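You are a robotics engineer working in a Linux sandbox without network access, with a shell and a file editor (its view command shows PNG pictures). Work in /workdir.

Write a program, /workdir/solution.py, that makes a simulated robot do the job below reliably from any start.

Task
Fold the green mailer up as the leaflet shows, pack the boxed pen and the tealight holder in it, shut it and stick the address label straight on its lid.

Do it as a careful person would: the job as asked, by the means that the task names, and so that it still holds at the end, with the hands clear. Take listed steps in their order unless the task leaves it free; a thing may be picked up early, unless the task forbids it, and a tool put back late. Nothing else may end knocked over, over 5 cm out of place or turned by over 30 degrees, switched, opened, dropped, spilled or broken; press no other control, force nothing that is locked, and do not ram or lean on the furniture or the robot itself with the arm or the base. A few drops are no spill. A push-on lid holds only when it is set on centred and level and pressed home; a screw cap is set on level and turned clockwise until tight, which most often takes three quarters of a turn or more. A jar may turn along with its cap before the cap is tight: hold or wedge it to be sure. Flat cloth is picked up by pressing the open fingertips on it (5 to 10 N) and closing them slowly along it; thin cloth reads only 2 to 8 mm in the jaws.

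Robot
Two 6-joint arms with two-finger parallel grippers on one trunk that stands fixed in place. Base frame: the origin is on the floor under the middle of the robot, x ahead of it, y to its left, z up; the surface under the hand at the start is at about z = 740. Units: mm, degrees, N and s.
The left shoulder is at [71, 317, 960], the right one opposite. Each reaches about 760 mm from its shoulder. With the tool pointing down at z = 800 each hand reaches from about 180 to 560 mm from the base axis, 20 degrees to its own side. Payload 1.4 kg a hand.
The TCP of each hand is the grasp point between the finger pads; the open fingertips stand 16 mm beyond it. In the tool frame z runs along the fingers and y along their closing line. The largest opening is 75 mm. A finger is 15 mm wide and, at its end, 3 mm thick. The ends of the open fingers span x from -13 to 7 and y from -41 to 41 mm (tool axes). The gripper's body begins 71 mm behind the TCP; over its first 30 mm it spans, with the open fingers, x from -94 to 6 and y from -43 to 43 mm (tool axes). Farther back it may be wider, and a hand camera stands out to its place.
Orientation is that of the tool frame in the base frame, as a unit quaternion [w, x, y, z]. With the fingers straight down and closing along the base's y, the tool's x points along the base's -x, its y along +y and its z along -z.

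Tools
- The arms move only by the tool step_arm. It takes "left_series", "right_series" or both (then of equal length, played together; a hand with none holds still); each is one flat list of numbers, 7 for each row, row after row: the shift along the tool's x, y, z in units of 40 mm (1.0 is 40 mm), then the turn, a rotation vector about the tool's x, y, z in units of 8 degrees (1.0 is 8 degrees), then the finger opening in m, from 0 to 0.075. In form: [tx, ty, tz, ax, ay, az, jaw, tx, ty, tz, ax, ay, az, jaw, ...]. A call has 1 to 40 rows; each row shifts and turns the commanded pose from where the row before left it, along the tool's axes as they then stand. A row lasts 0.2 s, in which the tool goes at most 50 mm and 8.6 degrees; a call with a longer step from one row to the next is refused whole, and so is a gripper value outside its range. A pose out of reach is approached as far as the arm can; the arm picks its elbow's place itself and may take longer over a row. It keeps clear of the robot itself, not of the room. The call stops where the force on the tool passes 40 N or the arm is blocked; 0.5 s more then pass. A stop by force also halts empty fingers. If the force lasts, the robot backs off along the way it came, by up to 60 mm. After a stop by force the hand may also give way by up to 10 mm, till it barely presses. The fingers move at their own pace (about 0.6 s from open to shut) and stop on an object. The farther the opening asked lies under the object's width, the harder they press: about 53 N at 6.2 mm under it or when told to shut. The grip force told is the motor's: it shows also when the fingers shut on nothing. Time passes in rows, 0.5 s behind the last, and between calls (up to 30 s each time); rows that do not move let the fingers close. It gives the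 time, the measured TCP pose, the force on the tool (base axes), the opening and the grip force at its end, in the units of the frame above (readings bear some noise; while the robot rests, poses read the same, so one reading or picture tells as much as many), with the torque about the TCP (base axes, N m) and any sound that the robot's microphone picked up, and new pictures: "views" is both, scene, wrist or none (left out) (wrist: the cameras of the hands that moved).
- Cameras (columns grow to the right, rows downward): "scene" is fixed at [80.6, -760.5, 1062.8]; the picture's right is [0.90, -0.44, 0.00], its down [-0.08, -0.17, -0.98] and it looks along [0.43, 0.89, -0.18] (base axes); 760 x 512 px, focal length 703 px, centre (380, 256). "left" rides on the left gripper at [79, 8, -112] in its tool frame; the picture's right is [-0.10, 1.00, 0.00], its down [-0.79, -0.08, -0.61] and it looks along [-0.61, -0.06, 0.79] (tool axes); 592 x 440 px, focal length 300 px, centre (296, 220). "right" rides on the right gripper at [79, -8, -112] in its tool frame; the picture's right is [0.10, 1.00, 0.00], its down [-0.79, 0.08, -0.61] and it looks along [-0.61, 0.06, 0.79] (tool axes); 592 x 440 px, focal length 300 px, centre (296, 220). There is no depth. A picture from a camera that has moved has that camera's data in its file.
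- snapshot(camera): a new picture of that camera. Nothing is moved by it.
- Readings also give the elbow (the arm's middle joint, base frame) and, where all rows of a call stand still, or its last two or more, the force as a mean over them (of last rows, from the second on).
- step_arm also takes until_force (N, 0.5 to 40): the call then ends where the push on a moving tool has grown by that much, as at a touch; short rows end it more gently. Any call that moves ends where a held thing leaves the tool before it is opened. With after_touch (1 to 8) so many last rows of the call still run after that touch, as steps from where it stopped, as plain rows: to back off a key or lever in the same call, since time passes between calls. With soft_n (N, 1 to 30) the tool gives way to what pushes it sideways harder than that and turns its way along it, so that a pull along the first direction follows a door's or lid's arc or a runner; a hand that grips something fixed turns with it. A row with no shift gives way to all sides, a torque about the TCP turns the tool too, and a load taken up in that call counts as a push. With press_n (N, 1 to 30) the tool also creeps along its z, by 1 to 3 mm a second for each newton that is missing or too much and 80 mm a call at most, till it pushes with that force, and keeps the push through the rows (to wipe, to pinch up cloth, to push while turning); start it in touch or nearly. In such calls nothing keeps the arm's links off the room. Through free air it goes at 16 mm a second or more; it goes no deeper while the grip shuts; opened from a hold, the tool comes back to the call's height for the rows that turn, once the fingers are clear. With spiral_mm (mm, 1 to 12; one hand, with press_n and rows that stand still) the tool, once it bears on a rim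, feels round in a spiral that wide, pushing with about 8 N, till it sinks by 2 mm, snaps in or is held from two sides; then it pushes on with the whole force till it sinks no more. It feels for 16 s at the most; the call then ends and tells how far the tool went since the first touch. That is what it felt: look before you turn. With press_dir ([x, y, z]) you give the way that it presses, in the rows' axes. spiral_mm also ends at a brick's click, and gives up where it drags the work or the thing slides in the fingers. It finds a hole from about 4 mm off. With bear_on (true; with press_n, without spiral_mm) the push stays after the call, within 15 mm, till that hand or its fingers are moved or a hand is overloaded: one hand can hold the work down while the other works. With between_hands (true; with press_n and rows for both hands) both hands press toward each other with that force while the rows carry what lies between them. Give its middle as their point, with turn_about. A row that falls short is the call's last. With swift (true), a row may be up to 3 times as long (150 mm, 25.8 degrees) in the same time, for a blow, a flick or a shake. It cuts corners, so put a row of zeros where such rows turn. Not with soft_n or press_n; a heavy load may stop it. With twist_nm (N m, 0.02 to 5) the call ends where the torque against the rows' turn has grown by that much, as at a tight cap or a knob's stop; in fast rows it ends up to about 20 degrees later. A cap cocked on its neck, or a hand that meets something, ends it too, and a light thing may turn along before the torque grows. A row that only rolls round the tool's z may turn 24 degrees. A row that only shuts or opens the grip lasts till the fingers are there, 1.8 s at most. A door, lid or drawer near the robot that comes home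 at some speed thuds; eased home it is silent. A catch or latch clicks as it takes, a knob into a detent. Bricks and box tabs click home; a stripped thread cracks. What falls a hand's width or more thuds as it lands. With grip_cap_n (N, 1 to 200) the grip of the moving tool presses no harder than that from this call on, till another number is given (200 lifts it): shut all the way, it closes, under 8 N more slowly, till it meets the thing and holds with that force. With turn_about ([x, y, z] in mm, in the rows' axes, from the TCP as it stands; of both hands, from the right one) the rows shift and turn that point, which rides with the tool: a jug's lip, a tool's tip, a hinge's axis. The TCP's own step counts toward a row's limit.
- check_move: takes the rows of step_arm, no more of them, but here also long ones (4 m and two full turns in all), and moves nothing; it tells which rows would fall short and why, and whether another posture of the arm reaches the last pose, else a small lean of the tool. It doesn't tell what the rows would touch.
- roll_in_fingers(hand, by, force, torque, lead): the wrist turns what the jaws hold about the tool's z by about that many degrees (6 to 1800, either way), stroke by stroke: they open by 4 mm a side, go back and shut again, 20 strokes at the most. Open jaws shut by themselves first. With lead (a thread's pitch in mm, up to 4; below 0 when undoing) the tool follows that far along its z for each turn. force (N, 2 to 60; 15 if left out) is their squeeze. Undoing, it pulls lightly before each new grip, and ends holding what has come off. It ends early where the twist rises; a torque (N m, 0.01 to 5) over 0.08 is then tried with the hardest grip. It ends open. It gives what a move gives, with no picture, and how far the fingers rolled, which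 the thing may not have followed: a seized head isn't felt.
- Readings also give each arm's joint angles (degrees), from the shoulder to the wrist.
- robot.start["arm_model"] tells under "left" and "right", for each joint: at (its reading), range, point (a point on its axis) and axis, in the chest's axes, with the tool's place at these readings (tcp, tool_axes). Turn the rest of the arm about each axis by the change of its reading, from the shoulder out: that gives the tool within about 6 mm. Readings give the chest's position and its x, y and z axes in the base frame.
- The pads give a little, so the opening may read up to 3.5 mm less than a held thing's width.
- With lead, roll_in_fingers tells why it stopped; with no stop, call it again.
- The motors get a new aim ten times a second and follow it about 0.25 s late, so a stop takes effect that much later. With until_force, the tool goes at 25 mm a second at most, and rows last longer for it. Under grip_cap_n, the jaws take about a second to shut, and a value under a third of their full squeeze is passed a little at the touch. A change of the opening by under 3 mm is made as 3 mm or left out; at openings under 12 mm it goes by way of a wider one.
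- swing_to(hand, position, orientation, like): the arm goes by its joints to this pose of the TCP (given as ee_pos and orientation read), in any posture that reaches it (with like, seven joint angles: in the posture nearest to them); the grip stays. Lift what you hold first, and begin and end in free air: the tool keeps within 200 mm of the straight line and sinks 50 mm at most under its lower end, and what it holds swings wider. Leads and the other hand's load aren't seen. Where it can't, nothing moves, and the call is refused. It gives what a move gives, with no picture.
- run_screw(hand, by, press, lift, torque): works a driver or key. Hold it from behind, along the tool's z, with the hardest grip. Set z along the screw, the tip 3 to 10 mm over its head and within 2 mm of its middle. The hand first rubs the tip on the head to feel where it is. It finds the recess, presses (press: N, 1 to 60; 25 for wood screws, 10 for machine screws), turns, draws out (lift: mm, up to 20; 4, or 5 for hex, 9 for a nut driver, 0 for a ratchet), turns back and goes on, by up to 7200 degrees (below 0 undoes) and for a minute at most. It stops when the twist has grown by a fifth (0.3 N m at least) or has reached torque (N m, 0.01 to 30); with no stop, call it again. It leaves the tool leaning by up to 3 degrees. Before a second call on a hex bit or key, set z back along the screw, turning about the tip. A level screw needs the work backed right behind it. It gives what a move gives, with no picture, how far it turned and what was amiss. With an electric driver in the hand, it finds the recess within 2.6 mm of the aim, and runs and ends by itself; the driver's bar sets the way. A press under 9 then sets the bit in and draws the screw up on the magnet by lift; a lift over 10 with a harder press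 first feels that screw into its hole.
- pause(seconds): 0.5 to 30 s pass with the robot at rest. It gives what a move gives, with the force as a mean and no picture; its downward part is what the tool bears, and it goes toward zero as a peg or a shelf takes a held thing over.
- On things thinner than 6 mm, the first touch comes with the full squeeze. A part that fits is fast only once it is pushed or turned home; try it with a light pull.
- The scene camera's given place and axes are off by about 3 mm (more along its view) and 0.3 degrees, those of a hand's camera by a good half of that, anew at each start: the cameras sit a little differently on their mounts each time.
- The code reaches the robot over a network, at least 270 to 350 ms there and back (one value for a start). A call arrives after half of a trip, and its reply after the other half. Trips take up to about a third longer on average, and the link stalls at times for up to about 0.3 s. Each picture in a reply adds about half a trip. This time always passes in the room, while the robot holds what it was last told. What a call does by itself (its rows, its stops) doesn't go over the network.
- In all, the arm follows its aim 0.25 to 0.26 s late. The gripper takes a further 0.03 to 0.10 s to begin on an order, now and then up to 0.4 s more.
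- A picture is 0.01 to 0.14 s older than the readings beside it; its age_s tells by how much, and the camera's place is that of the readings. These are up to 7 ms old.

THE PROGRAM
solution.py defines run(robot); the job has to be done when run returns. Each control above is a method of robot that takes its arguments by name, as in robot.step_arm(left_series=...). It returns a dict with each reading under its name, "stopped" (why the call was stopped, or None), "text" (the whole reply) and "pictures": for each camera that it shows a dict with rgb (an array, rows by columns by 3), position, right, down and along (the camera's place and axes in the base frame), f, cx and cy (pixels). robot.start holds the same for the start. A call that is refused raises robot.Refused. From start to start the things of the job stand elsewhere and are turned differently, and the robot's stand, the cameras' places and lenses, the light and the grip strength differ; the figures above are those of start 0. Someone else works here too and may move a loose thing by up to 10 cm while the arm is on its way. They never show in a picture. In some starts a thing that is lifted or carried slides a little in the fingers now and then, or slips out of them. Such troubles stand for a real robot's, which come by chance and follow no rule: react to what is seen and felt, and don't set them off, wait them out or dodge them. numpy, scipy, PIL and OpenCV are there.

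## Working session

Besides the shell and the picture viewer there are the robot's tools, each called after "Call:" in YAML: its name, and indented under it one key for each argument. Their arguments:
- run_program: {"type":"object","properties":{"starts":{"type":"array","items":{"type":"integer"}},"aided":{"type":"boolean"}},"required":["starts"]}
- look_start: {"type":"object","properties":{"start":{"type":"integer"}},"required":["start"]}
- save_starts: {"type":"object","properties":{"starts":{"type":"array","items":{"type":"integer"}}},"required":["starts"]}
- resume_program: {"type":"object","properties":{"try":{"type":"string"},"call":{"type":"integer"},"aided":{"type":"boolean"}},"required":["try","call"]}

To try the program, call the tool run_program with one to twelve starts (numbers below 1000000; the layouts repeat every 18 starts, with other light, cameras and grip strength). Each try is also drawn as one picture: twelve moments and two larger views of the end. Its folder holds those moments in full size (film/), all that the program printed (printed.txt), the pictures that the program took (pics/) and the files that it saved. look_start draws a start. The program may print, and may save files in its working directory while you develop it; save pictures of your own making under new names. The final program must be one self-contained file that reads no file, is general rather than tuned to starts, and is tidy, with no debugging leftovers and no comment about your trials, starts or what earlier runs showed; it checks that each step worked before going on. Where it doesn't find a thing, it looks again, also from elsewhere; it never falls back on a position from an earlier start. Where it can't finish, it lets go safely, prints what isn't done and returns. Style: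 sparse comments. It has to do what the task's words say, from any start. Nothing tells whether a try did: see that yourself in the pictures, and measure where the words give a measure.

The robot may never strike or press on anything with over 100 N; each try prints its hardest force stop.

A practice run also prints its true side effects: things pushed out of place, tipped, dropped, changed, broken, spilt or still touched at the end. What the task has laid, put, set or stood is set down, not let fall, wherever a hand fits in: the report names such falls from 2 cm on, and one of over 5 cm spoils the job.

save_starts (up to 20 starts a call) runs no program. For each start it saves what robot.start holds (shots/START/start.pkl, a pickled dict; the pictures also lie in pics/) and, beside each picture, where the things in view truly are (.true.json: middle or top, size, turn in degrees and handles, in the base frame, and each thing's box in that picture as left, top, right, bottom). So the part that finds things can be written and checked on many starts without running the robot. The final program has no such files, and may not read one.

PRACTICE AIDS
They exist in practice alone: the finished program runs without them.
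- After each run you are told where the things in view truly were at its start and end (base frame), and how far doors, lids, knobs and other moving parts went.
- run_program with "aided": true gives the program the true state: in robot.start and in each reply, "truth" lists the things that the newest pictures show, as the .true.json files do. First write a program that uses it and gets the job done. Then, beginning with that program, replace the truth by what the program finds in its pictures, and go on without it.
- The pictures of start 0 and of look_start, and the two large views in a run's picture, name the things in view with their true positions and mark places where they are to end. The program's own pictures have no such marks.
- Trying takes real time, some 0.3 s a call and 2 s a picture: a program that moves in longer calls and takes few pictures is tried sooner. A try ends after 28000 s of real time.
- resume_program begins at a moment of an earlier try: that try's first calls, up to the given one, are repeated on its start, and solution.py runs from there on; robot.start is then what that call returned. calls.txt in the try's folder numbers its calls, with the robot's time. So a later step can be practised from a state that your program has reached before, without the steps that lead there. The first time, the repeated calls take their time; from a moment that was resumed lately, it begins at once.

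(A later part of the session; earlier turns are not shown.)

```bash
cd /workdir && cat src/50_look.py src/55_move.py src/80_label.py src/90_run.py
```

```text
# ---------------------------------------------------------------- looking

CLOSE_UPS = ((0, 0, 0), (-25, 20, -85), (-20, -25, 85), (10, 25, 50), (-40, 0, 0), (5, -30, -50), (-30, 0, 60), (-30, 0, -60))
OVERVIEWS = ((330, 120, 5, -70), (430, 90, 15, 0), (380, 330, 5, 85), (330, 420, 5, 30), (380, 330, 5, -85))


def see(rig, folds=None, slid=2.0, cameras=(), span=20):
    """Brings the mailer's place up to date, and the folds that should now have these angles."""
    views, prior = rig.snap(*cameras), rig.track
    folds = {name: angle for name, angle in (folds or {}).items() if not prior.fixed[FOLDS.index(name)]}
    before = {name: prior.angle(name) for name in folds}
    prior.loosen(slid, slid / 2, min(slid / 2, 1))
    for name, angle in folds.items():
        prior.expect(name, angle, 8)
    best = prior.after(views)
    if best.share < 0.7:
        elsewhere = prior.searched(views, 120, 35)
        other = elsewhere.after(views)
        if other.score > best.score + 10 and other.share > 0.5:
            prior, best = elsewhere, other
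    for name, angle in folds.items():
        most = min(max(angle, before[name]) + span, 92 if name == 'lid' else 175)
        angle = best.scan(views, name, np.arange(most, min(angle, before[name]) - span - 1, -6))
        if abs(angle - best.angle(name)) > 7:
            refolded = copy.deepcopy(prior)
            refolded.expect(name, angle, 5)
            other = refolded.after(views)
            if other.score > best.score + 5:
                prior, best = refolded, other
    rig.track = best
    return best.share > 0.35


def survey(rig):
    """Finds the flat blank, learns from it where hands and cameras truly are, and maps the desk."""
    rig.track = Tracker()
    views = rig.snap('scene')
    rig.track.x[PLACE] = 390, 0, -80
    rig.track = rig.track.searched([view for view in views if view.name == 'scene'], 240, 100)
    for view in views:
        rig.track = rig.track.after([view])

    def look_from(side, T, first=False):
        rig.travel(side, T, views='wrist')
        views.extend(rig.views())
        if first:
            rig.track.mount[side] = camera_mount(views[-1], rig.track.mount[side], rig.gap(side))
        return see(rig, slid=0)

    rig.park('right', 'left')
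    for side in SIDE:
        x, y, _ = apply(rig.track.M, (-30 * SIDE[side], 20, 0))
        point, taken = vec(np.clip(x, 370, 440), SIDE[side] * max(SIDE[side] * y, 10), DESK), 0
        for pitch, roll, spin in CLOSE_UPS:
            R = natural(side, point, -pitch)[:3, :3] @ DOWN @ rx(roll) @ rz(spin) @ DOWN
            T = touch(point, R) @ pose((0, 0, -115))
            if taken < 6 and joints_for(side, T, rig.track.error(side))[1] > 4 and rig.room(side, T, 75) > 30:
                taken += look_from(side, T, not taken)
        if taken < 3:
            raise Failed('the blank was not found')
        for x, y, lean, spin in OVERVIEWS:
            look_from(side, natural(side, vec(x, y * SIDE[side], 965), lean, spin))
        look_from(side, PARK[side])
    views.append(rig.snap('scene')[-1])
    for view in views:
        view.T = rig.track.camera(view)
    rig.desk = Desk(views, rig.track.M)
    rig.places = stock(views, rig.desk)


def approach(hand, stop, **options):
    """Goes to the first stop of a way and looks; follows if the mailer is not where it was."""
    for _ in range(3):
        before = hand.rig.track.place.copy()
        hand.travel(stop, views='both', **options)
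        see(hand.rig)
        if off_by(hand.rig.track.place, before) < 14:
            return
    raise Failed('the mailer does not keep its place')


def review(rig):
    """Measures the mailer's place and all its loose folds anew, from both sides."""
    for side in SIDE:
        middle = rig.track.M[:3, 3]
        way = unit((middle - arm_base(side)) * vec(1, 1, 0))
        poses = [natural(side, middle - short * way + UP * z, 0) for short, z in ((130, 200), (160, 230), (100, 270), (200, 270))]
        for T in [T for T in poses if solve_arm(side, T)[1] > 10 and rig.room(side, T, 75) > 40][:1]:
            rig.travel(side, T, 75, views='both')
        see(rig, rig.track.folds, 15, ('scene', side), 60)
        rig.park(side)
# ---------------------------------------------------------------- moving the mailer

# Where a fingertip bears on the mailer, the normals of what it touches there, and its push; the other hand is opposite.
INNER_CORNERS = [(vec(149.7, 60.6 * s, 0), vec(1, s, 1), -3 * UP) for s in (1, -1)]
BOX_FACES = [(vec(99.6, 0, 52), vec(1, 0, 0), vec(-5, 0, 0)), (vec(0, 60, 52), vec(0, 1, 0), vec(0, -5, 0))]
TIP_STANCES = grid([-5, 10, 25], [-60, 0, 60], [-40, 0, 40])


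def nudging(rig, side, path, spot, out, push):
    """The cost, the arm's shape and the stops for a closed finger that goes along with the mailer."""
    options, fingers = [], joined(hand_parts(side, 0)[:2])[:, :3]
    for lean, spin, inward in TIP_STANCES:
        T = inv(path[4]) @ natural(side, apply(path[4], spot), lean, spin, inward)
        depth = (spot - apply(T, fingers)) * out
        bearing = depth[apply(T, fingers)[:, 2] < 1.25 * spot[2] + 5].max(0)
        wedge = (bearing - depth[fingers[:, 2] > 15].max(0)).max()
        poses = path @ shifted(T, out * bearing)
        parts = arm_parts(side, poses[::2], 0)
        # A fingertip that leans outward and slides outward on the desk digs in.
        outward = np.diff(np.linalg.norm(poses[:, :2, 3] - arm_base(side)[:2], axis=1)).clip(0).sum()
        card = card_distance(rig.track.frames(), moved(rig.track.M @ np.linalg.inv(path[::2]), joined(parts[2:])))
        cost = (want(14, 5, solve_arm(side, poses)[1].min()) + want(10, 5, leeway(rig, side, poses[::2], 0, push).min())
                + want(10, 5, card.min()) + wedge / 2 + abs(spin) / 200 + abs(inward) / 200
                + (push[2] < 0) * (outward * (lean + 5) / 400 + want(14, 5, poses[:, 0, 3].min() - rig.desk.edge)))
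        options.append((cost, poses, joined(parts)))
    clear, ranked = path[:, :3, :3] @ (out * vec(1, 1, 0)), []
    for cost, T, balls in sorted(options, key=lambda option: option[0])[:6]:
        pushes = path[:, :3, :3] @ push
        rubs = -0.6 * push[2] * np.array([step / max(np.linalg.norm(step), 1) for step in np.diff(T[:, :3, 3], axis=0)])
        taking = [(shifted(T[0], 7 * clear[0] + UP * z), 0, FREE) for z in (40, 4, 0)] + [(shifted(T[0], 7 * clear[0]), 0, push * UP)]
        going = [(shifted(P, c), 0, f) for P, c, f in zip(T, clear, pushes + np.vstack([FREE, rubs]))]
        leaving = [(T[-1], 0, pushes[-1])] + [(shifted(T[-1], away * clear[-1] + UP * z), 0, FREE) for away, z in ((4, 1), (9, 6), (9, 40))]
        ranked.append((cost, balls, (taking, going, leaving)))
    return ranked


def slide(rig, place, contacts):
    """Slides the mailer to a place between a fingertip of each hand."""
    for _ in range(6):
        start = rig.track.place.copy()
        if off_by(start, place) < 18:
            return
        goal = detour(rig, place)
        goal = start + (goal - start) / (1 + abs(goal[2] - start[2]) // 50)
        path, pairs = lying(np.linspace(start, goal, 9)), []
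        for contact, sign in itertools.product(contacts, (1, -1)):
            pairs += itertools.product(*(nudging(rig, side, path, *contact * vec(sign * s, sign * s, 1)) for side, s in SIDE.items()))
        pair = min(pairs, key=lambda p: p[0][0] + p[1][0] + want(32, 7, between(p[0][1], p[1][1]).min()))
        ways = {side: option[2] for side, option in zip(SIDE, pair)}
        rig.park('right')
        for side in SIDE:
            rig.travel(side, ways[side][0][0][0], 0, views='both')
            see(rig)
        if off_by(rig.track.place, start) < 20:
            since = rig.track.M @ inv(path[0])
            for part, views in enumerate((None, None, 'both')):
                rig.play({side: rig.line(side, [(since @ T, jaw, push) for T, jaw, push in ways[side][part]], 8)
                          for side in SIDE}, views=views)
            rig.track.x[PLACE] += goal - start
            see(rig, slid=12)


def take_hold(hand, hold, least=1.0):
    """A hold gives three stops: before a wall, round it, and closed on it."""
    approach(hand, hold(hand)[0])
    way = hold(hand)
    hand.move(way[:2], 10)
    hand.move(way[2:] * 3, views='both')
    see(hand.rig, slid=4)
    hand.check_hold('wall', least)


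def carry(hand, goal):
    """Takes the mailer along in the hand that holds it."""
    rig = hand.rig
    for _ in range(3):
        if off_by(rig.track.place, goal) < 15:
            return
        places = np.linspace(rig.track.place, goal, 5)[[0, 0, 1, 2, 3, 4, 4]]
        poses = lying(places) @ inv(rig.track.M) @ rig.aim(hand.side)
        rig.move(hand.side, [(shifted(T, UP * 3 * (0 < k < 6)), 0, FREE) for k, T in enumerate(poses)], 10, views='both')
        rig.track.x[PLACE] = goal
        see(rig, slid=15)


def plan(rig, tasks, folds, carriers=(), then=()):
    """The best of these tasks (side, scenes), with an eye to the scenes that follow: its side, its place,
    and the best of the carriers (hold, hand) to take the mailer there."""
    plans = []
    for side, scenes in tasks:
        ways = [on_the_way(hold(hand)[::2], hand.side != side, **folds) for hold, hand in carriers]
        cost, goal, way = best_place(rig, side, scenes, ways or [on_the_way(**folds)])
        plans.append((cost + (best_place(rig, side, then, origin=goal)[0] if then else 0), side, goal, carriers and carriers[way]))
    return min(plans, key=lambda option: option[0])[1:]


def arrange(rig, tasks, folds, holds, then=()):
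    """Carries the mailer to the best place for one of these tasks, and tells the task's side."""
    side, goal, (hold, hand) = plan(rig, tasks, folds, [(hold, Hand(rig, side)) for hold in holds for side in SIDE], then)
    if off_by(rig.track.place, goal) > 15:
        rig.park(hand.other.side)
        take_hold(hand, hold)
        carry(hand, goal)
        rig.grip(hand.side, 35)
        hand.move(hold(hand)[1::-1], views='both')
        see(rig, slid=6)
    return side
# ---------------------------------------------------------------- the label
# Label frame: u to the right of its text, v to the top. A grasp is (u, v) of the fingertips and their heading from v.

LABEL_SPOT = pose((19, 0, 69.5))
LOOKOUT = touch((-45, 80, 185), stance(77, 17, 4)), 0, FREE
LAYING, DROOP = 32, 8


def heading(angle):
    return vec(sind(angle), cosd(angle), 0)


def slanting(angle, slope):
    z, x = heading(angle) * cosd(slope) - UP * sind(slope), heading(angle + 90)
    return np.c_[x, np.cross(z, x), z]


def laying(grasp, z, ahead=0.5, jaw=0.0):
    """The label's far corner touches first and stays, while the hand sinks."""
    tips, way = vec(*grasp[:2], 0), heading(grasp[2])
    length = vec(32, 43, 0) @ np.abs(way) - tips @ way
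    ahead += length - np.sqrt(length ** 2 - min(z, length * sind(LAYING + DROOP)) ** 2)
    return LABEL_SPOT @ touch(tips + z * UP + ahead * way, slanting(grasp[2], LAYING), 0, 0), jaw, FREE


def pinning(grasp):
    """Two stops at which the left hand holds the label down, turned away from the right hand."""
    turn, *points = ramp(grasp[2], [(70, 0, 15, 28, 12, 8), (115, 45, 23, -28, 21, -8)])
    R = rz(turn) @ stance(45, 10 - 0.3 * turn, 10 - 0.2 * turn)
    return [(touch(apply(LABEL_SPOT, (u, v, 0)) * vec(-1, 1, 1), R), 0, FREE) for u, v in (points[:2], points[2:])]


def dab(T):
    return [(shifted(T, UP * z), 0, -down * UP) for z, down in ((12, 0), (3, 0), (1, 3), (1, 6), (12, 0))]


def at_feeder(rig, slant, ahead, z, jaw=26):
    """The fingers round the label's free corner; the lower one keeps off the feeder."""
    point = vec(-13, *ramp(slant[0], [(60, -30), (75, -34), (90, -44), (105, -52)]), 3) + ahead * heading(60) + z * UP
    return lying(rig.places[LABEL], DESK + FEEDER_TOP) @ touch(point, slanting(*slant)), jaw, FREE


def plan_label(rig):
    """The heading and slope at which the right hand best takes the label, and the grasp that should come of it."""
    def merit(slant):
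        T = np.array([at_feeder(rig, slant, *at)[0] for at in ((-30, 35), (-27, 0), (0, 0), (10, 90))])
        room = rig.desk.distance(joined(arm_parts('right', T, 26)[2:-1])).min()
        return -want(12, 5, solve_arm('right', T)[1].min()) - want(12, 5, room) - np.abs(slant - (75, 45)) @ (1 / 30, 1 / 10)

    slant = max(grid(np.arange(60, 106, 7.5), [40, 45, 50]), key=merit)
    tips = apply(inv(lying(rig.places[LABEL])) @ at_feeder(rig, slant, -5, 0)[0], TIP)
    return slant, vec(*tips[:2], *ramp(slant[0], [(60, 54), (75, 69), (105, 117)]))


def turn_box(rig):
    grasp = plan_label(rig)[1]
    scenes = [Scene([laying(grasp + (0, 0, off), z) for off in (-9, 9) for z in (75, 8)], [LOOKOUT], **SHUT_BOX),
              Scene([laying(grasp, 8), laying(grasp, 7, -40)], pinning(grasp) + [raised(pinning(grasp)[0], 35, 0)], **SHUT_BOX)]
    rig.park(*SIDE)
    slide(rig, plan(rig, [('right', scenes)], SHUT_BOX)[1], BOX_FACES)
    rig.park('left')


def take_label(rig):
    """Pinches the label's free corner and peels it off the feeder."""
    for _ in range(4):
        before, (slant, grasp) = rig.places[LABEL], plan_label(rig)
        rig.travel('right', at_feeder(rig, slant, -30, 35)[0], 26, views='both')
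        place, found = LABEL.locate(rig.views(), rig.desk.wood, level(FEEDER_TOP), before, 130)
        if not found:
            raise Failed('the label was not found on its feeder')
        place[2] = before[2] + (place[2] - before[2] + 90) % 180 - 90
        rig.places[LABEL] = place
        if np.linalg.norm(place - before) < 12:
            break
    rig.move('right', [at_feeder(rig, slant, -27, 0)])
    rig.settle('right')
    rig.move('right', [at_feeder(rig, slant, 0, 0)], 5)
    rig.grip('right', 0)
    rig.move('right', [at_feeder(rig, slant, *at, 0) for at in ((2, 12), (8, 35), (10, 90))], 5)
    rig.grasp = grasp


def in_hand(rig, grasp):
    """Measures how the label lies between the fingers."""
    T = rig.tool('right') @ pose(TIP)
    across, ahead = T[:3, 0], cosd(DROOP) * T[:3, 2] - sind(DROOP) * T[:3, 1] * np.sign(T[2, 1])
    plane = pose(T[:3, 3], np.c_[across, ahead, np.cross(across, ahead)])
    place, found = LABEL.locate([view for view in rig.snap('left') if view.name == 'left'], rig.desk.wood, plane,
                                rz(grasp[2]) @ -vec(*grasp[:2], 0), 25, 0.6)
    if not found:
        rig.grasp = None
        raise Failed('the label is not in the hand')
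    angle = grasp[2] + (place[2] - grasp[2] + 90) % 180 - 90
    return vec(*(rz(-angle) @ -vec(*place[:2], 0))[:2], angle)


def stick_label(rig):
    right, left = Hand(rig, 'right'), Hand(rig, 'left')
    if rig.grasp is None:
        take_label(rig)
    grasp, rig.arms['right'].load = rig.grasp, [grid([-25, 25], [0], [40, 70], [20])]
    right.travel(laying(grasp, 75), pace=0.6)
    approach(left, LOOKOUT)
    for _ in range(2):
        right.move([laying(grasp, 65)])
        rig.settle('right')
        grasp = in_hand(rig, grasp)
    rig.arms['right'].load = []
    right.move([laying(grasp, 60)])
    rig.settle('right')
    right.move([laying(grasp, z) for z in (50, 45, 38, 32, 26, 20, 14, 8)], 5)
    first, second = pinning(grasp)
    left.travel(raised(first, 35, 0))
    left.move(dab(first[0]) + dab(second[0])[:-1])
    rig.grasp = None
    right.move([raised(laying(grasp, 7, ahead), 5, 14) for ahead in (0.5, 0.5, 0.5, -8, -16, -28, -40)], 4)
    left.move([second, raised(second, 35, 0)])
    rig.park('left', 'right')


def smooth_label(rig):
    """Presses the label down all over."""
    points = apply(rig.track.M @ LABEL_SPOT, grid([23, 0, -23], [35, 12, -12, -35], [0]))
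    rig.travel('left', natural('left', points[0] + UP * 30, 14), 0)
    for row in points.reshape(3, 4, 3):
        rig.move('left', [stop for point in row for stop in dab(natural('left', point, 14))], 10)
    rig.move('left', [(natural('left', points[5] + UP * 120, 14), 0, FREE)], 25, views='both')
    see(rig)
# ---------------------------------------------------------------- the job


def pack_pen(rig):
    arrange(rig, [('left', pack_scenes() + shut_scenes())], OPEN_BOX, [side_hold])
    pack(rig, PEN)


STEPS = [('find the things', survey), ('raise the back wall', raise_back), ('raise the front wall', raise_front),
         ('fold the first side wall', first_side), ('fold the second side wall', second_side),
         ('pack the pen', pack_pen), ('pack the tealight holder', lambda rig: pack(rig, TEALIGHT)),
         ('shut the lid', close_lid), ('turn the box', turn_box), ('stick on the label', stick_label),
         ('press the label down', smooth_label), ('clear the hands', lambda rig: rig.park(*SIDE))]


def withdraw(rig):
    """Lets go of everything but the label, and takes the hands away."""
    rig.holder = None
    with contextlib.suppress(Failed):
        put_back(rig)
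    for side in SIDE:
        jaw = 0 if side == 'right' and rig.grasp is not None else min(rig.gap(side) + 25, 75)
        for back, up in ((55, 0), (30, 40), (0, 55), (0, 0)) * bool(apart(rig.aim(side), PARK[side])[0] > 40):
            with contextlib.suppress(Failed):
                rig.let_go(side, jaw, back, up, grip_cap_n=200)
                break
    for side in 2 * list(SIDE):
        with contextlib.suppress(Failed):
            rig.park(side)


def attempt(rig, step, tries=4):
    for k in range(tries):
        try:
            if k and rig.desk and rig.grasp is None:
                review(rig)
            return step(rig)
        except Failed as trouble:
            print('Trouble:', trouble)
            withdraw(rig)
    raise Failed


def run(robot):
    rig = Rig(robot)
    for k, (_, step) in enumerate(STEPS):
        try:
            attempt(rig, step)
        except Failed:
            print('Not done:', '; '.join(name for name, _ in STEPS[k:]))
            return
    print('The mailer is packed, shut and labelled.')
```

```bash
cd /workdir && cat src/60_walls.py src/65_sides.py
```

```text
# ---------------------------------------------------------------- the back and the front wall

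WALLS = {'back': 1, 'front': -1}


def pinch(u, v, slant, camera):
    """A hand that has a panel of the flat blank between its fingers; it comes from the right, slanting to the base."""
    z = -vec(cosd(slant), np.sign(v) * sind(slant), 0)
    x = camera * vec(-sind(slant), np.sign(v) * cosd(slant), 0)
    return touch((u, v, CARD / 2), np.c_[x, np.cross(z, x), z])


EAR_PINCH = {'back': pinch(128, 105, 27, -1), 'front': pinch(128, -105, 38, 1)}
WALL_PINCH = pinch(86, 100, 41, 1)
# Angle of the wall, angle of the ear that leads it, push downward, share of the way to the next place.
TURNS = {'back': [(0, 40, 3, 0), (30, 35, 4, .2), (60, 28, 5, .5), (80, 10, 6, .7), (92, -3, 7, .8), (105, -25, 9, .9),
                  (125, -38, 13, 1), (140, -42, 15, 1), (150, -44, 17, 1)],
         'front': [(0, 40, 3, 0), (30, 26, 4, .2), (60, 20, 5, .5), (80, 8, 6, .7), (92, -3, 7, .8), (105, -10, 9, .9),
                   (130, -12, 13, 1)]}
BACK_AGAIN = [(125, -34, 5), (105, -22, 2), (92, -16, 1), (75, -16, 0)]
FLATTEN = [(145, 3, -16), (153, 3, -18), (160, 2, -19), (166, 2, -21), (171, 1, -23), (176, 0, -25)]


def by_ear(wall, angle, ear, down=0.0):
    return folded(f'right_{wall}_ear', **{wall: angle, f'right_{wall}_ear': ear}) @ EAR_PINCH[wall], 0, -down * UP


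def press_way(wall):
    R = stance(-90, 20, -15) if wall == 'back' else stance(-90, 25, -5)
    return [(touch((55, 86 * WALLS[wall], z), R), 0, -down * UP) for z, down in ((35, 0), (8, 0), (4, 0), (4, 14))]


def pry_way(wall, force=7.0):
    """A pad pushes on the ear's edge and takes it up by friction: hover, way in, way up, way out."""
    def at(u, z, push=FREE, a=0):
        return touch((u, 86 * WALLS[wall], z), stance(-104, 9 - 0.3 * a, -4), 5, -25), 50, push

    def arc(a, radius, push):
        return at(EAR_U + radius * cosd(a), 1 + radius * sind(a), -push * vec(cosd(a), 0, sind(a)), a)

    way_in = [at(158, 6), at(158, 0, (0, 0, -3)), at(158, 0, (0, 0, -4)), at(145, 0, (-1.5, 0, -4)),
              at(147, 0, (2 - force, 0, -3.5)), at(148, 0, (-1 - force, 0, -2.5))]
    return at(165, 30), way_in, [arc(a, 53, force) for a in range(0, 51, 5)], [arc(50, 54, 0), arc(50, 62, 0), at(165, 30)]


def scoop_way(wall):
    """The lower finger goes under the raised ear and lifts it."""
    R, (u, v, _) = by_ear(wall, 0, 40)[0][:3, :3], apply(EAR_PINCH[wall], TIP)
    ear = f'right_{wall}_ear'
    points = [(170, v, 22), (158, v, 7), (143, v, 6.5)]
    points += [apply(folded(ear, **{ear: a}), (r, v, 0)) for a, r in ((22, 142), (32, 139), (40, 135), (41, u))]
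    pushes = [FREE] * 3 + [(0, 0, 1), (-1, 0, 1), (-2, 0, 1), (-2, 0, 0)]
    return [(touch(point, R, 0, -15), 30, push) for point, push in zip(points, pushes)]


def on_front(angle, gap=3.0, push=FREE):
    return touch(apply(folded('front', front=angle), (30, -HALF_V - 57, CARD / 2 - gap)), stance(-90, 20, -15)), 0, push


def by_wall(angle, down=0.0):
    return folded('back', back=angle) @ WALL_PINCH, 0, -down * UP


def back_hold(hand):
    stop = by_wall(hand.rig.track.angle('back'))
    return [backed(stop, 55, 45), backed(stop, 0, 45), stop]


def ear_hold(hand):
    stop = by_ear('back', hand.rig.track.angle('back'), hand.rig.track.angle(hand.side + '_back_ear'))
    return [backed(stop, 45, 35), backed(stop, 0, 35), stop]


def front_hold(hand):
    wall = folded('front', front=hand.rig.track.angle('front'))
    stop = touch(apply(wall, (45, -HALF_V - 35, CARD / 2)), stance(0, 20)), 0, FREE
    return [raised(stop, 55, 35), raised(stop, 0, 35), stop]


def lifting(wall):
    hover, way_in, way_up, _ = pry_way(wall)
    back = 75 * (wall == 'front')
    scenes = [Scene([hover, way_in[1], way_up[-1]], press_way(wall)[-1:], back=back),
              Scene(scoop_way(wall)[::2], press_way(wall)[-1:], back=back)]
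    return [(side, scenes) for side in SIDE]


def turn_scenes(wall):
    scenes = [Scene([by_ear(wall, a, ear)], share=share, sway=1.5, **{'back': 72, wall: a}) for a, ear, _, share in TURNS[wall][1:]]
    scenes += [Scene(share=share, sway=1.5, **{'back': 72, wall: 30}) for share in (0.1, 0.35)]
    if wall == 'back':
        return scenes + [Scene([by_ear(wall, a, ear), backed(by_ear(wall, a, ear), 45 * (a < 80), 30)], back=a) for a, ear, _ in BACK_AGAIN[1::2]]
    return scenes + [Scene([by_ear(wall, 130, -12), backed(by_ear(wall, 130, -12), 70, 35)],
                           [on_front(127, 35), on_front(176, 3, -25 * UP), on_front(145, 3, -16 * UP), raised(on_front(95, 12), 25, 0)], back=70, front=130)]


def take_ear(hand, wall):
    rig, helper, ear = hand.rig, hand.other, f'{hand.side}_{wall}_ear'
    approach(helper, press_way(wall)[0])
    helper.move(press_way(wall)[1:], 7)
    rig.holder = helper.side
    rig.track.expect(wall, 0, 1)
    for force in (7, 7, 9, 6, 10):
        if rig.track.angle(ear) > 8:
            break
        hover, way_in, way_up, way_out = pry_way(wall, force)
        approach(hand, hover)
        hand.move(way_in, 5)
        hand.move(way_up)
        hand.move(way_out, views='both')
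        see(rig, {ear: 12})
    way = scoop_way(wall)
    approach(hand, way[0])
    hand.move(way[1:2], 8)
    rig.settle(hand.side)
    hand.move(way[2:3], 5)
    hand.move(way[3:], 6)
    hand.move([by_ear(wall, 0, 40)] * 3, 6)
    rig.track.expect(ear, 40, 2)
    rig.holder = None
    helper.move(press_way(wall)[2::-1])
    rig.park(helper.side)
    hand.check_hold('ear')


def turn_wall(wall, hand):
    """Takes an ear and turns the wall over by it; the mailer goes along to where there is room for that."""
    take_ear(hand, wall)
    start, table = hand.rig.track.place.copy(), TURNS[wall][1:]
    goal = best_place(hand.rig, hand.side, turn_scenes(wall))[1]
    for rows in (table[:2], table[2:4], table[4:]):
        hand.move([by_ear(wall, *row[:3]) for row in rows], 8, [start + row[3] * (goal - start) for row in rows])
        hand.rig.track.expect(wall, rows[-1][0] - 4, 5)
        hand.check_hold('ear')


def raise_back(rig):
    if rig.track.angle('back') > 52:
        return
    side, place, _ = plan(rig, lifting('back'), {}, then=turn_scenes('back'))
    slide(rig, place, INNER_CORNERS)
    hand = Hand(rig, side)
    turn_wall('back', hand)
    hand.move([by_ear('back', *row) for row in BACK_AGAIN], 8, views='both')
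    see(rig, {'back': 74, f'{side}_back_ear': -17, f'{OTHER[side]}_back_ear': -4, f'{side}_wing': 0}, 15)
    carry(hand, plan(rig, lifting('front'), {'back': 72}, [(ear_hold, hand)], turn_scenes('front'))[1])
    rig.let_go(side, 30, 45, views='both')
    see(rig, {'back': 69, f'{side}_back_ear': -13}, 6)
    if rig.track.angle('back') <= 52:
        raise Failed('the back wall did not stay up')


def raise_front(rig):
    if rig.track.angle('front') > 70:
        return
    side = arrange(rig, lifting('front'), {'back': 66}, [ear_hold, back_hold], turn_scenes('front'))
    hand, helper = Hand(rig, side), Hand(rig, OTHER[side])
    turn_wall('front', hand)
    see(rig, {'front': 127, f'{side}_front_ear': -7, 'back': 66}, 10, ('scene', helper.side))
    approach(helper, on_front(rig.track.angle('front'), 35))
    a = rig.track.angle('front')
    helper.move([on_front(a, 8), on_front(a, 3, (0, 1, -4)), on_front(a + 3, 3, (0, 3, -13))], 8)
    rig.let_go(side, 35, 70)
    helper.press([on_front(a, 3, (0, v, z)) for a, v, z in FLATTEN], 29)
    helper.move([on_front(160, 3, (0, 1, -12)), on_front(140, 3, (0, 2, -8)), on_front(120, 3, (0, 2, -3)), on_front(104),
                 raised(on_front(95, 12), 25, 0)], views='both')
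    see(rig, {'front': 86, 'left_front_ear': -21, 'right_front_ear': -21, 'back': 66}, 14, (side,))
    if rig.track.angle('front') <= 70:
        raise Failed('the front wall did not stay up')
# ---------------------------------------------------------------- the side walls

# Angle of the outer wall, of the inner wall to it, lean of the tool outward and to the front, jaw, push outward and upward.
ROLL = [(0, 0, 36, 22, 8, 0, 0), (15, 8, 36, 24, 12, -.7, 1), (30, 15, 38, 28, 20, -1, 1), (45, 18, 40, 32, 30, -1.5, .5),
        (60, 22, 38, 36, 42, -2, 0), (75, 32, 33, 39, 58, -2, -.7), (86, 52, 28, 42, 72, -2.3, -2), (90, 78, 22, 42, 72, -3, -3.5),
        (90, 100, 18, 42, 66, -3.5, -5.5), (90, 120, 13, 42, 52, -3, -5.5), (90, 140, 8, 42, 39, -2, -4.5)]
OUTER_FACE = 99.6
LATCHED = {'outer': 89.7, 'top': 80, 'inner': 99, 'front_ear': 89.5, 'back_ear': 89.5}


def latched(*sides):
    return {'front': 88.5, 'back': 88.5, **{f'{side}_{name}': a for side in sides for name, a in LATCHED.items()}}


OPEN_BOX = latched('left', 'right')


def is_latched(rig, side):
    return rig.track.fixed[FOLDS.index(side + '_inner')]


def ear_way(wall, standing, rest):
    """A closed finger sweeps an ear round its upright crease: hover, way in, the stroke, way out."""
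    ear, s = f'right_{wall}_ear', WALLS[wall]

    def at(a, gap=4.0, force=0.0, away=FREE):
        F = folded(ear, **{wall: standing, ear: a})
        back, = ramp(a, [(0, 0), (90, -10), (160, -22)] if wall == 'back' else [(0, -12), (90, -3), (160, 16)])
        point = apply(F, (EAR_U + 42, s * (HALF_V + 19), -gap)) + away
        return touch(point, stance(-170, 36, back)), 0, F[:3, 2] * force

    stroke = [at(a, 4, 0.088 * np.clip(a - rest, 0, 0.4 * (a - min(rest, 0)) + 9))
              for a in (rest, *range(15, 151, 15), 158) if a >= rest]
    return at(rest, 16, 0, vec(25, 0, 60)), at(rest, 16), stroke, [at(120), at(95), at(70), at(60, 12, 0, vec(35, 0, 60))]


def nudge_way():
    """A closed finger pushes the front wall upright again."""
    def at(a, up=0.0, force=0.0):
        F = folded('front', front=a)
        return touch(apply(F, (70, -HALF_V - 56, -4)) + up * UP, stance(-170, 36, -16)), 0, F[:3, 2] * force

    return [at(66, 35), at(68), at(80), at(90, 0, 1.5), at(98, 0, 3), at(98, 0, 3), at(86), at(72), at(70, 35)]


def rolling(k, out=0.0, up=0.0):
    """The leading finger lies on the inner wall and rolls it over; the other one comes to back the outer wall."""
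    outer, inner, lean, front, jaw, *push = ROLL[k]
    point = vec(HALF_U + out, 20, CARD / 2 + up)
    for length, a in ((69.1, outer), (6.6, outer + inner / 2), (48, outer + inner), (-2.8, outer + inner + 90)):
        point += length * vec(cosd(a), 0, sind(a))
    return touch(point, ry(lean) @ stance(-90, 0, -front), 0, jaw / 2 + 1.5), jaw, (push[0], 0, push[1])


def clamping(gap, lean, jaw, up=0.0, deep=52.0):
    """The fingers astride the double wall, leaning inward so that only their tips press on it."""
    point = vec(OUTER_FACE, 20, 70) + deep * vec(sind(lean), 0, -cosd(lean)) - gap / 2 * vec(cosd(lean), 0, sind(lean))
    return touch(point, ry(-lean) @ stance(-90, 0, -42)), jaw, up * UP


def astride(down=0.0, jaw=0.0):
    return touch((95, -26, 45), stance(-90, 0, -32)), jaw, -down * UP


def side_hold(hand):
    return [raised(astride(), 45, 35), astride(0, 35), astride()]


def tilted(stop):
    return pose(UP * 15, ry(6)) @ stop[0], 0, FREE


def side_scenes(held, to_the_end, **folds):
    scenes = []
    for wall in WALLS:
        hover, _, stroke, _ = ear_way(wall, 86, -10)
        scenes.append(Scene([hover, stroke[0], stroke[5], stroke[-1]], [held], **folds))
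    return scenes + [Scene([rolling(0, 34, 25), rolling(0, 0, 18), rolling(3)], [tilted(held), held], **folds),
                     Scene([rolling(6), rolling(10)], [held], **folds),
                     Scene([clamping(12, 7, 12, -32), raised(clamping(9, 0, 9), 68, 30)], [held] * to_the_end, **folds)]


def push_ears(hand):
    rig = hand.rig
    for wall in WALLS:
        ear = f'{hand.side}_{wall}_ear'
        for _ in range(3):
            if rig.track.angle(ear) > 66:
                break
            approach(hand, ear_way(wall, rig.track.angle(wall), rig.track.angle(ear))[0])
            _, way_in, stroke, way_out = ear_way(wall, rig.track.angle(wall), rig.track.angle(ear))
            hand.move([way_in])
            hand.move(stroke)
            hand.move(way_out, 16, views='both')
            see(rig, {ear: 84, wall: 84}, 3)


def roll_side(hand, held, loose, upright):
    """The helper tilts the mailer so that a finger gets under the flap; held, loose and upright are its stops."""
    rig, helper = hand.rig, hand.other
    approach(hand, rolling(0, 34, 25))
    rig.holder = None
    helper.move([loose, tilted(loose)])
    hand.move([rolling(0, 34, 18), rolling(0, 0, 18)], 10)
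    helper.move([loose, held], views='both')
    rig.holder = helper.side
    see(rig, {f'{hand.side}_outer': 5}, 4)
    for rows in ((1, 2), (3, 4), (5, 6), (7, 8), (9, 10)):
        hand.move([rolling(k) for k in rows])
        if rows[-1] == 6:
            helper.move([upright])


def latch(hand):
    """Squeezes the foot of the double wall and presses on its top till the tabs drop into their slots."""
    rig = hand.rig
    rig.holder, clicks = None, rig.clicks
    for jaw, squeeze in ((0, 17), (12, 200), (0, 23), (0, 14)):
        with contextlib.suppress(Failed):
            hand.move([clamping(34, 3, 34, 0, 46), clamping(24, 7, 24, 2), clamping(16, 7, 16, 3)], 5)
            hand.move([clamping(14, 7, jaw, 3)] * 4, grip_cap_n=squeeze)
            for lean, down in ((7, 20), (5, 29), (2, 32)):
                if rig.clicks == clicks:
                    hand.move([clamping(12, lean, jaw, -down)] * 2)
        hand.move([clamping(12, 2, jaw, -8), clamping(12, 0, jaw), clamping(12, 0, 16)], views='both', grip_cap_n=200)
        if rig.clicks > clicks:
            rig.track.fix(latched(hand.side))
            see(rig, slid=3)
            return
        see(rig, slid=3)
    raise Failed(f'the tabs of the {hand.side} wall did not click home')


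def first_side(rig):
    if is_latched(rig, 'left') or is_latched(rig, 'right'):
        return
    folds, lying_folds = {'front': 86, 'back': 85}, {'front': 86, 'back': 64}
    scenes = side_scenes(by_wall(85, 10), True, **folds) + [
        Scene((), back_hold(Hand(rig, 'left')), **lying_folds), Scene(nudge_way()[:5:2], [by_wall(85)], **folds),
        Scene([astride(), raised(astride(), 45, 35)], **latched('right'))]
    begun = [side for side in SIDE if max(rig.track.angle(f'{side}_{wall}_ear') for wall in WALLS) > 40]
    side = arrange(rig, [(side, scenes) for side in begun or SIDE], lying_folds, [front_hold, back_hold])
    hand, helper = Hand(rig, side), Hand(rig, OTHER[side])
    rig.park(side)
    take_hold(helper, back_hold)
    helper.move([by_wall(85, 10)] * 2, 8, views='both')
    rig.holder = helper.side
    see(rig, {'back': 84, f'{helper.side}_back_ear': 0}, 5)
    push_ears(hand)
    hand.travel(nudge_way()[0])
    hand.move(nudge_way()[1:], 8)
    rig.track.expect('front', 87, 3)
    roll_side(hand, by_wall(82, 12), by_wall(80), by_wall(90, 12))
    latch(hand)
    rig.let_go(helper.side, 35, 55)
    rig.let_go(side, 30, up=68)


def second_side(rig):
    if is_latched(rig, 'left') and is_latched(rig, 'right'):
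        return
    helper = Hand(rig, 'left' if is_latched(rig, 'left') else 'right')
    hand, folds = helper.other, latched('left')
    rig.park(hand.side)
    take_hold(helper, side_hold, 4)
    way = on_the_way([astride(10), raised(astride(), 45, 30)], True, **folds)
    carry(helper, best_place(rig, hand.side, side_scenes(astride(12), False, **folds) + way)[1])
    helper.move([astride(10)])
    rig.holder = helper.side
    push_ears(hand)
    roll_side(hand, astride(12), astride(), astride(12))
    rig.let_go(helper.side, 30, up=45)
    rig.park(helper.side)
    latch(hand)
    rig.let_go(hand.side, 30, up=68)
```

```bash
cd /workdir && cat exp/dev.py && cat src/10_kin.py
```

```text
import pickle,os,time,traceback,glob
np.set_printoptions(precision=1,suppress=True,linewidth=220)
CHEAT=False;STOP=None
SHORT={'front wall':'front','back wall':'back','right outer wall':'right outer','left outer wall':'left outer','right wall top':'right top','left wall top':'left top','right inner wall':'right inner','left inner wall':'left inner','tuck flap':'tuck','left lid wing':'left wing','right lid wing':'right wing'}
ABBR=lambda n:n if '_' not in n else ''.join(w[0] for w in n.split('_')).capitalize()
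def log(*a): print(*a,file=open('trace.txt','a'))
def ints(v): return ','.join('%d'%round(x) for x in v)
def where():
    st=[f for f in traceback.extract_stack() if f.name not in('<module>','call','where','move','play','travel','steps','stages','run','<lambda>','see_logged','grip','snap','after','play_logged','plan_logged') and 'solution' in f.filename]
    return '%s:%d'%(st[-1].name,st[-1].lineno) if st else ''
class Spy:
    def __init__(s,robot): s._r=robot;s.stage=0;s.start=robot.start;s.n=0;s.ang={};s.things={};s.shown={};s.first={};s.note(robot.start)
    def note(s,r):
        s.last=r
        for t in r.get('truth',[]):
            if 'mailer' not in t['name'] and 'centre' in t and (s.stage<5 or t['name'] in('order board','label feeder')):
                o=s.first.setdefault(t['name'],t['centre'])
                if np.linalg.norm(np.subtract(o,t['centre']))>4 and not any(w in where() for w in ('pack','label','shove')): log('  MOVED',s.n,t['name'],ints(np.subtract(t['centre'],o)));s.first[t['name']]=t['centre']
                if any(w in where() for w in ('pack','label')): s.first[t['name']]=t['centre']
            s.things[t['name']]=t
            if t['name'].startswith('green mailer ') and 'now' in t: s.ang[SHORT.get(t['name'][13:],t['name'][13:]).replace(' ','_')]=t['now']
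    def changed(s):
        new={k:v for k,v in s.ang.items() if abs(v-s.shown.get(k,0))>=1.5};s.shown.update(new);return ' '.join('%s=%d'%(ABBR(k),v) for k,v in new.items())
    def __getattr__(s,name):
        f=getattr(s._r,name)
        if name=='Refused': return f
        def call(**k):
            try: r=f(**k)
            except s._r.Refused as e: s.n+=1;log('  ! REFUSED',s.n,where(),str(e)[:200]);raise
            s.n+=1;s.note(r)
            extra=[l for l in r['text'].split('\n') if not any(w in l for w in ('_ee_pos','_orientation','_wrist_','_finger_gap','_grasp_force','_joint angles','_elbow','mean force','chest','joints allow','picture','stopped','stops so far')) and not l.startswith('t:') and l.strip() and l!='taken']
            if r.get('stopped'): log('  !',s.n,r['stopped'][:60 if 'held' in r['stopped'] else 130],*([] if 'held thing' in r['stopped'] else ['FL',r['left_wrist_force'],'FR',r['right_wrist_force']]),*extra)
            elif extra: log('  !',s.n,*extra)
            return r
        return call
def true_place(rig):
    m=rig.robot.things['green mailer'];return vec(*m['centre'][:2],m['yaw'])+getattr(rig,'gauge',0)
def rel(rig,name):
    t=rig.robot.things[name];m=rig.robot.things['green mailer']
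    return '%s(%s y%d t%d)'%(name.split()[0 if name[0]=='t' else -1][:3],ints(apply(inv(lying(true_place(rig)-rig.gauge)),t['centre'])),wrap(t['yaw']-m['yaw']),t.get('tilt',0))
_play=Rig.play
def play_logged(rig,steps,*a,**k):
    try: _play(rig,steps,*a,**k)
    finally:
        s=rig.robot;Mi=inv(rig.track.M);o=[];w=where()
        if rig.desk:
            for h in steps: o+=[h[0].upper(),'e',ints(apply(Mi@rig.tool(h),TIP)-apply(Mi@rig.aim(h),TIP)),'F',ints(Mi[:3,:3]@rig.reply[h+'_wrist_force']),'g%.0f'%rig.gap(h)]
            m=s.things.get('green mailer')
            if m:
                o+=['dM',ints(true_place(rig)-rig.track.place),*(['tilt',m['tilt']] if m['tilt'] else []),s.changed()]
                if 'pack' in w: o+=[rel(rig,'boxed pen'),rel(rig,'tealight holder')]
                if 'label' in w: o+=[rel(rig,'address label')]
            log(s.n,w,*o)
Rig.play=play_logged
def thin(reply):
    r={k:v for k,v in reply.items() if k!='truth'};r['pictures']={c:{**p,'rgb':cv2.imencode('.png',p['rgb'])[1]} for c,p in (r.get('pictures') or {}).items()};return r
_see=see
def see_logged(rig,*a,**k):
    s=rig.robot;before=copy.deepcopy(rig.track.__dict__);t0=time.process_time();tips=lambda:{h:apply(inv(rig.track.M)@rig.tool(h),TIP) for h in SIDE};tb=tips()
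    try: return _see(rig,*a,**k)
    finally:
        true=true_place(rig) if 'green mailer' in s.things else None
        if rig.desk: pickle.dump(dict(places={k.name:v for k,v in rig.places.items()},track=before,reply=thin(rig.reply),a=a,k=k,true=true,ang=dict(s.ang),n=s.n,where=where(),tilt=s.things.get('green mailer',{}).get('tilt')),open('sees.pkl','ab'))
        if true is not None and rig.desk:
            off={n:(rig.track.angle(n),v) for n,v in s.ang.items() if abs(rig.track.angle(n)-v)>=4};e=rig.track.place-true
            log('   see',where(),'%.1fs'%(time.process_time()-t0),'err',e,*['%s=%.0f/%d'%(ABBR(n),*v) for n,v in off.items()],*['%s>%s'%(h[0].upper(),ints(v-tb[h])) for h,v in tips().items() if np.linalg.norm(v-tb[h])>4 and np.linalg.norm(v)<330])
            if CHEAT:
                if np.linalg.norm(e*vec(1,1,2))>6: rig.track.x[PLACE]=true;log('   CHEAT place')
                for n,v in off.items(): rig.track.expect(n,v[1],2)
see=see_logged
_bp=best_place
def plan_logged(rig,side,*a,**k):
    r=_bp(rig,side,*a,**k);log('   plan',where(),side,'%.1f'%r[0],ints(r[1]),'way',r[2]);return r
best_place=plan_logged
_ih=in_hand
def in_hand(rig,g):
    r=_ih(rig,g);log('   grasp',g,r,plan_label(rig)[0]);return r
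_wd=withdraw
def withdraw(rig):
    import sys;e=sys.exc_info()[1];log('TROUBLE @%d'%rig.robot.n,str(e)[:60],*['%s:%d'%(x.name,x.lineno) for x in traceback.extract_tb(e.__traceback__) if x.name not in('stages','attempt','play_logged','see_logged')][:4]);_wd(rig)
def print(*a,**k):
    import builtins;builtins.print(*([a[0],str(a[1])[:70]] if a[:1]==('Trouble:',) else a),**k)
def key(r): return '/workdir/tmp/state/%s_%s_%s.pkl'%(r['t'],r['left_ee_pos'],r['right_ee_pos'])
def nearest(r):
    F=glob.glob('/workdir/tmp/state/*.pkl');me=np.r_[r['t']*5,r['left_ee_pos'],r['right_ee_pos']]
    def d(f):
        a,b,c=os.path.basename(f)[:-4].split('_');return np.linalg.norm(np.r_[float(a)*5,eval(b),eval(c)]-me)
    f=min(F,key=d);log('resume',os.path.basename(f)[:8],'off %.1f'%d(f));return f
THINGS={t.name:t for t in (PEN,TEALIGHT,LABEL,TRAY)}
def stages(robot,steps):
    spy=Spy(robot);rig=Rig(spy);done=[];marks=[]
    if robot.start['t']>0:
        d=pickle.load(open(nearest(robot.start),'rb'));done=d['done'];rig.__dict__.update(d['rig']);spy.n=d['n'];spy.ang={**d['ang'],**spy.ang};spy.things={**d['things'],**spy.things};spy.shown=dict(spy.ang)
        rig.track.__dict__.update(d['track']);rig.places={THINGS[k]:v for k,v in d['places'].items()};rig.desk=Desk.__new__(Desk);rig.desk.__dict__.update(pickle.load(open(rig.deskfile,'rb')))
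        for h in SIDE: rig.arms[h].__dict__.update(d['arms'][h])
    def save(name):
        done.append(name)
        if not hasattr(rig,'deskfile'):
            rig.deskfile='/workdir/tmp/desks/%s.pkl'%ints(rig.track.place*10);pickle.dump({k:v for k,v in rig.desk.__dict__.items() if k!='solid'},open(rig.deskfile,'wb'));log('desk',rig.deskfile,'edge',rig.desk.edge,'place',rig.track.place)
        state=dict(done=done,rig={k:v for k,v in rig.__dict__.items() if k not in('robot','reply','track','arms','desk','places')},places={k.name:v for k,v in rig.places.items()},track=rig.track.__dict__,arms={h:a.__dict__ for h,a in rig.arms.items()},n=spy.n,ang=spy.ang,things=spy.things)
        pickle.dump(state,open(key(rig.reply),'wb'));pickle.dump(state,open('state%d.pkl'%len(done),'wb'))
        log('== %s done: call %d t %.0f'%(name,spy.n,rig.reply['t']));marks.append(str(spy.n))
    try:
        for name,f in steps:
            if name in done: continue
            spy.stage=len(done);attempt(rig,f)
            if not done and 'green mailer' in spy.things: rig.gauge=rig.track.place-true_place(rig);rig.gauge[2]=0;log('gauge',rig.gauge)
            save(name)
            if name==STOP: break
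    except Exception as e:
        msg='ERROR in %s @%d %r '%(name,spy.n,e)+' '.join(['%s:%d'%(x.name,x.lineno) for x in traceback.extract_tb(e.__traceback__) if x.name not in('stages','attempt','play_logged','see_logged')][:5]);log(msg);print(msg)
    print('calls',*marks)
if 'attempt' not in globals():
    def attempt(rig,f): f(rig)
def run(robot): stages(robot,STEPS)
# ---------------------------------------------------------------- arm geometry

DOWN = np.diag([-1.0, 1.0, -1.0])
SIDE = {'left': 1, 'right': -1}
SHOULDER_Z = 960.0
UPPER, FORE, FORE_BEND = 264.0, np.hypot(245.0, 60.0), atan2d(60.0, 245.0)
WRIST_TO_TCP = vec(44.0, 0.0, 166.3)
LIMITS = np.array([[-140, 140], [-88, 118], [14, 175], [-88, 88], [-88, 88], [-118, 118]], float)


def arm_base(side):
    return vec(60.0, 300.0 * SIDE[side], SHOULDER_Z)


def chain(side, q):
    """Tool pose, and a point and the axis of each joint."""
    R0 = rz(q[0])
    p0 = arm_base(side)
    p1 = p0 + R0 @ vec(20, 0, 0)
    p2 = p1 + R0 @ ry(q[1]) @ vec(0, 0, UPPER)
    p3 = p2 + R0 @ ry(q[1] + q[2] - 90) @ vec(245, 0, 60)
    R3 = R0 @ ry(q[1] + q[2] + q[3] - 180)
    p4 = p3 + R3 @ vec(0, 0, -74)
    R4 = R3 @ rx(q[4])
    R = R4 @ rz(q[5]) @ DOWN
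    axes = np.array([UP, R0[:, 1], R0[:, 1], R0[:, 1], R3[:, 0], R4[:, 2]])
    return pose(p4 + R @ WRIST_TO_TCP, R), np.array([p0, p1, p2, p3, p4, p4]), axes


def solve_arm(side, T):
    """Joint angles for tool poses, and the least margin (degrees or half millimetres) to any limit."""
    x, y, z = np.moveaxis(T[..., :3, 3] - T[..., :3, :3] @ WRIST_TO_TCP - arm_base(side), -1, 0)
    yaw, M = atan2d(y, x), np.moveaxis(T[..., :3, :3] @ DOWN, (-2, -1), (0, 1))
    ahead, beside = cosd(yaw) * M[0] + sind(yaw) * M[1], cosd(yaw) * M[1] - sind(yaw) * M[0]
    pitch, spin = atan2d(ahead[2], M[2, 2]), atan2d(beside[0], beside[1])
    roll = -np.degrees(np.arcsin(np.clip(beside[2], -1, 1)))
    r, h = np.hypot(x, y) - 20 + 74 * sind(pitch), z + 74 * cosd(pitch)
    d = np.hypot(r, h)
    bend = np.degrees(np.arccos(np.clip((d * d - UPPER ** 2 - FORE ** 2) / (2 * UPPER * FORE), -1, 1)))
    shoulder = atan2d(r, h) - atan2d(FORE * sind(bend), UPPER + FORE * cosd(bend))
    elbow = bend + FORE_BEND
    q = np.stack([yaw, shoulder, elbow, pitch + 180 - shoulder - elbow, roll, spin], -1)
    slack = np.minimum(q - LIMITS[:, 0], LIMITS[:, 1] - q)
    slack[..., 2] = np.minimum(LIMITS[2, 1] - elbow, (UPPER + FORE - d) / 2)
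    return q, slack.min(-1)


# Errors of the readings: joint offsets, give under gravity, tool offset, base offset.
ERROR_SPREAD = vec(2, 2, 2, 3, 2, 2, .001, .1, .15, .5, .6, .1, 4, 4, 4, .5, .5, .5, 9, 9, 6, .7, .7, .7)


def true_pose(side, q, error):
    T, points, axes = chain(side, q)
    masses = ((1, (points[1] + points[2]) / 2, 1.3), (2, (points[2] + points[3]) / 2, 1.0),
              (3, (points[3] + points[4]) / 2, 0.45), (4, points[4], 0.4), (5, apply(T, (-40, 0, -90)), 0.7))
    torque = np.zeros(6)
    for last, centre, mass in masses:
        lever = centre - points[:last + 1]
        torque[:last + 1] += (axes[:last + 1, 1] * lever[:, 0] - axes[:last + 1, 0] * lever[:, 1]) * mass * 0.00981
    base = pose(arm_base(side))
    mount = base @ pose(error[18:21], rot(error[21:24])) @ inv(base)
    return mount @ chain(side, q + error[:6] + error[6:12] * torque)[0] @ pose(error[12:15], rot(error[15:18]))


def joints_for(side, T, error):
    """The joint readings at which the tool is truly at T, and their margin."""
    aim = T
    for _ in range(3):
        aim = aim @ inv(true_pose(side, solve_arm(side, aim)[0], error)) @ T
    return solve_arm(side, aim)


def read_pose(reply, side):
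    w, x, y, z = reply[side + '_orientation']
    return pose(reply[side + '_ee_pos'], Rotation.from_quat([x, y, z, w]).as_matrix())


# ---------------------------------------------------------------- shape of a hand

TIP = vec(0.0, 0.0, 16.5)
# Cuts through a finger: z, its two ends in x, its thickness.
FINGER = np.array([[16, -6, 6, 3], [0, -19, 6, 5], [-13, -31, 6, 7.5], [-35, -55, 6, 17], [-52, -88, 6, 23],
                   [-68, -94, 6, 23]], float)


def finger_points(jaw, sign):
    points = []
    for z in np.arange(16, -70, -7.0):
        back, front, thick = (np.interp(-z, -FINGER[:, 0], FINGER[:, k]) for k in (1, 2, 3))
        for x in np.linspace(back, front, 2 + int((front - back) / 14)):
            points += [(x, sign * jaw / 2, z), (x, sign * (jaw / 2 + thick), z)]
    return np.array(points)


def rod(a, b, radius):
    count = 2 + int(np.linalg.norm(np.subtract(a, b), axis=-1).max() / max(radius, 10) * 1.2)
    line = np.linspace(a, b, count, axis=-2)
    return np.concatenate([line, np.full(line.shape[:-1] + (1,), radius)], -1)


def moved(T, balls):
    P = balls[..., :3] @ np.swapaxes(T[..., :3, :3], -1, -2) + T[..., None, :3, 3]
    return np.concatenate([P, np.broadcast_to(balls[..., 3:], P.shape[:-1] + (1,))], -1)


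def between(A, B):
    """The least gap between two sets of balls."""
    P, Q = A[..., :3], B[..., :3]
    squares = (P * P).sum(-1)[..., None] + (Q * Q).sum(-1)[..., None, :] - 2 * P @ np.swapaxes(Q, -1, -2)
    return (np.sqrt(np.abs(squares)) - A[..., 3:] - B[..., None, :, 3]).min((-1, -2))


@functools.lru_cache(None)
def hand_parts(side, jaw):
    """Fingers, body, wrist, boom and camera as rows of balls (x, y, z, radius) in the tool frame."""
    fingers = [finger_points(jaw, sign) for sign in (1, -1)]
    body = grid(np.linspace(-86, -4, 6), np.linspace(-38, 38, 6), [-80])
    body = np.vstack([body, grid([-72, -16], [-34, 34], [-102])])
    camera = (85, 8 * SIDE[side], -120)
    return [np.c_[f, np.zeros(len(f))] for f in fingers] + [
        np.c_[body, np.full(len(body), 11.0)], rod((-44, 0, -112), (-44, 0, -175), 33),
        rod((-15, 2 * SIDE[side], -128), camera, 7), rod(camera, camera, 17)]


def arm_parts(side, T, jaw):
    """The same for a pose or a stack of poses, then the wrist's motors, the forearm and the upper arm."""
    q = solve_arm(side, T)[0]

    def toward(angle):
        return np.stack([sind(angle) * cosd(q[..., 0]), sind(angle) * sind(q[..., 0]), cosd(angle)], -1)

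    slope, pitch = q[..., 1] + q[..., 2], q[..., 1:4].sum(-1) - 180
    wrist, shoulder = T[..., :3, 3] - T[..., :3, :3] @ WRIST_TO_TCP, arm_base(side) + 20 * toward(0 * pitch + 90)
    bend, elbow = wrist + 74 * toward(pitch), shoulder + UPPER * toward(q[..., 1])
    near, far = wrist + 50 * toward(pitch + 90), wrist + 72 * toward(pitch + 90)
    return [moved(T, part) for part in hand_parts(side, round(jaw))] + [
        rod(near, far, 36), rod(near, bend, 30), rod(wrist, bend, 38),
        rod(bend, elbow + 40 * toward(slope) + 60 * toward(slope - 90), 36),
        joined([rod(elbow, shoulder, 46), rod(shoulder - 35 * UP, shoulder - 70 * UP, 46)])]


def joined(parts):
    return np.concatenate(parts, -2)


def own_gap(parts):
    """How much nearer the robot lets a hand come to its own shoulder."""
    return between(joined(parts[:6]), parts[-1]) - 20
```

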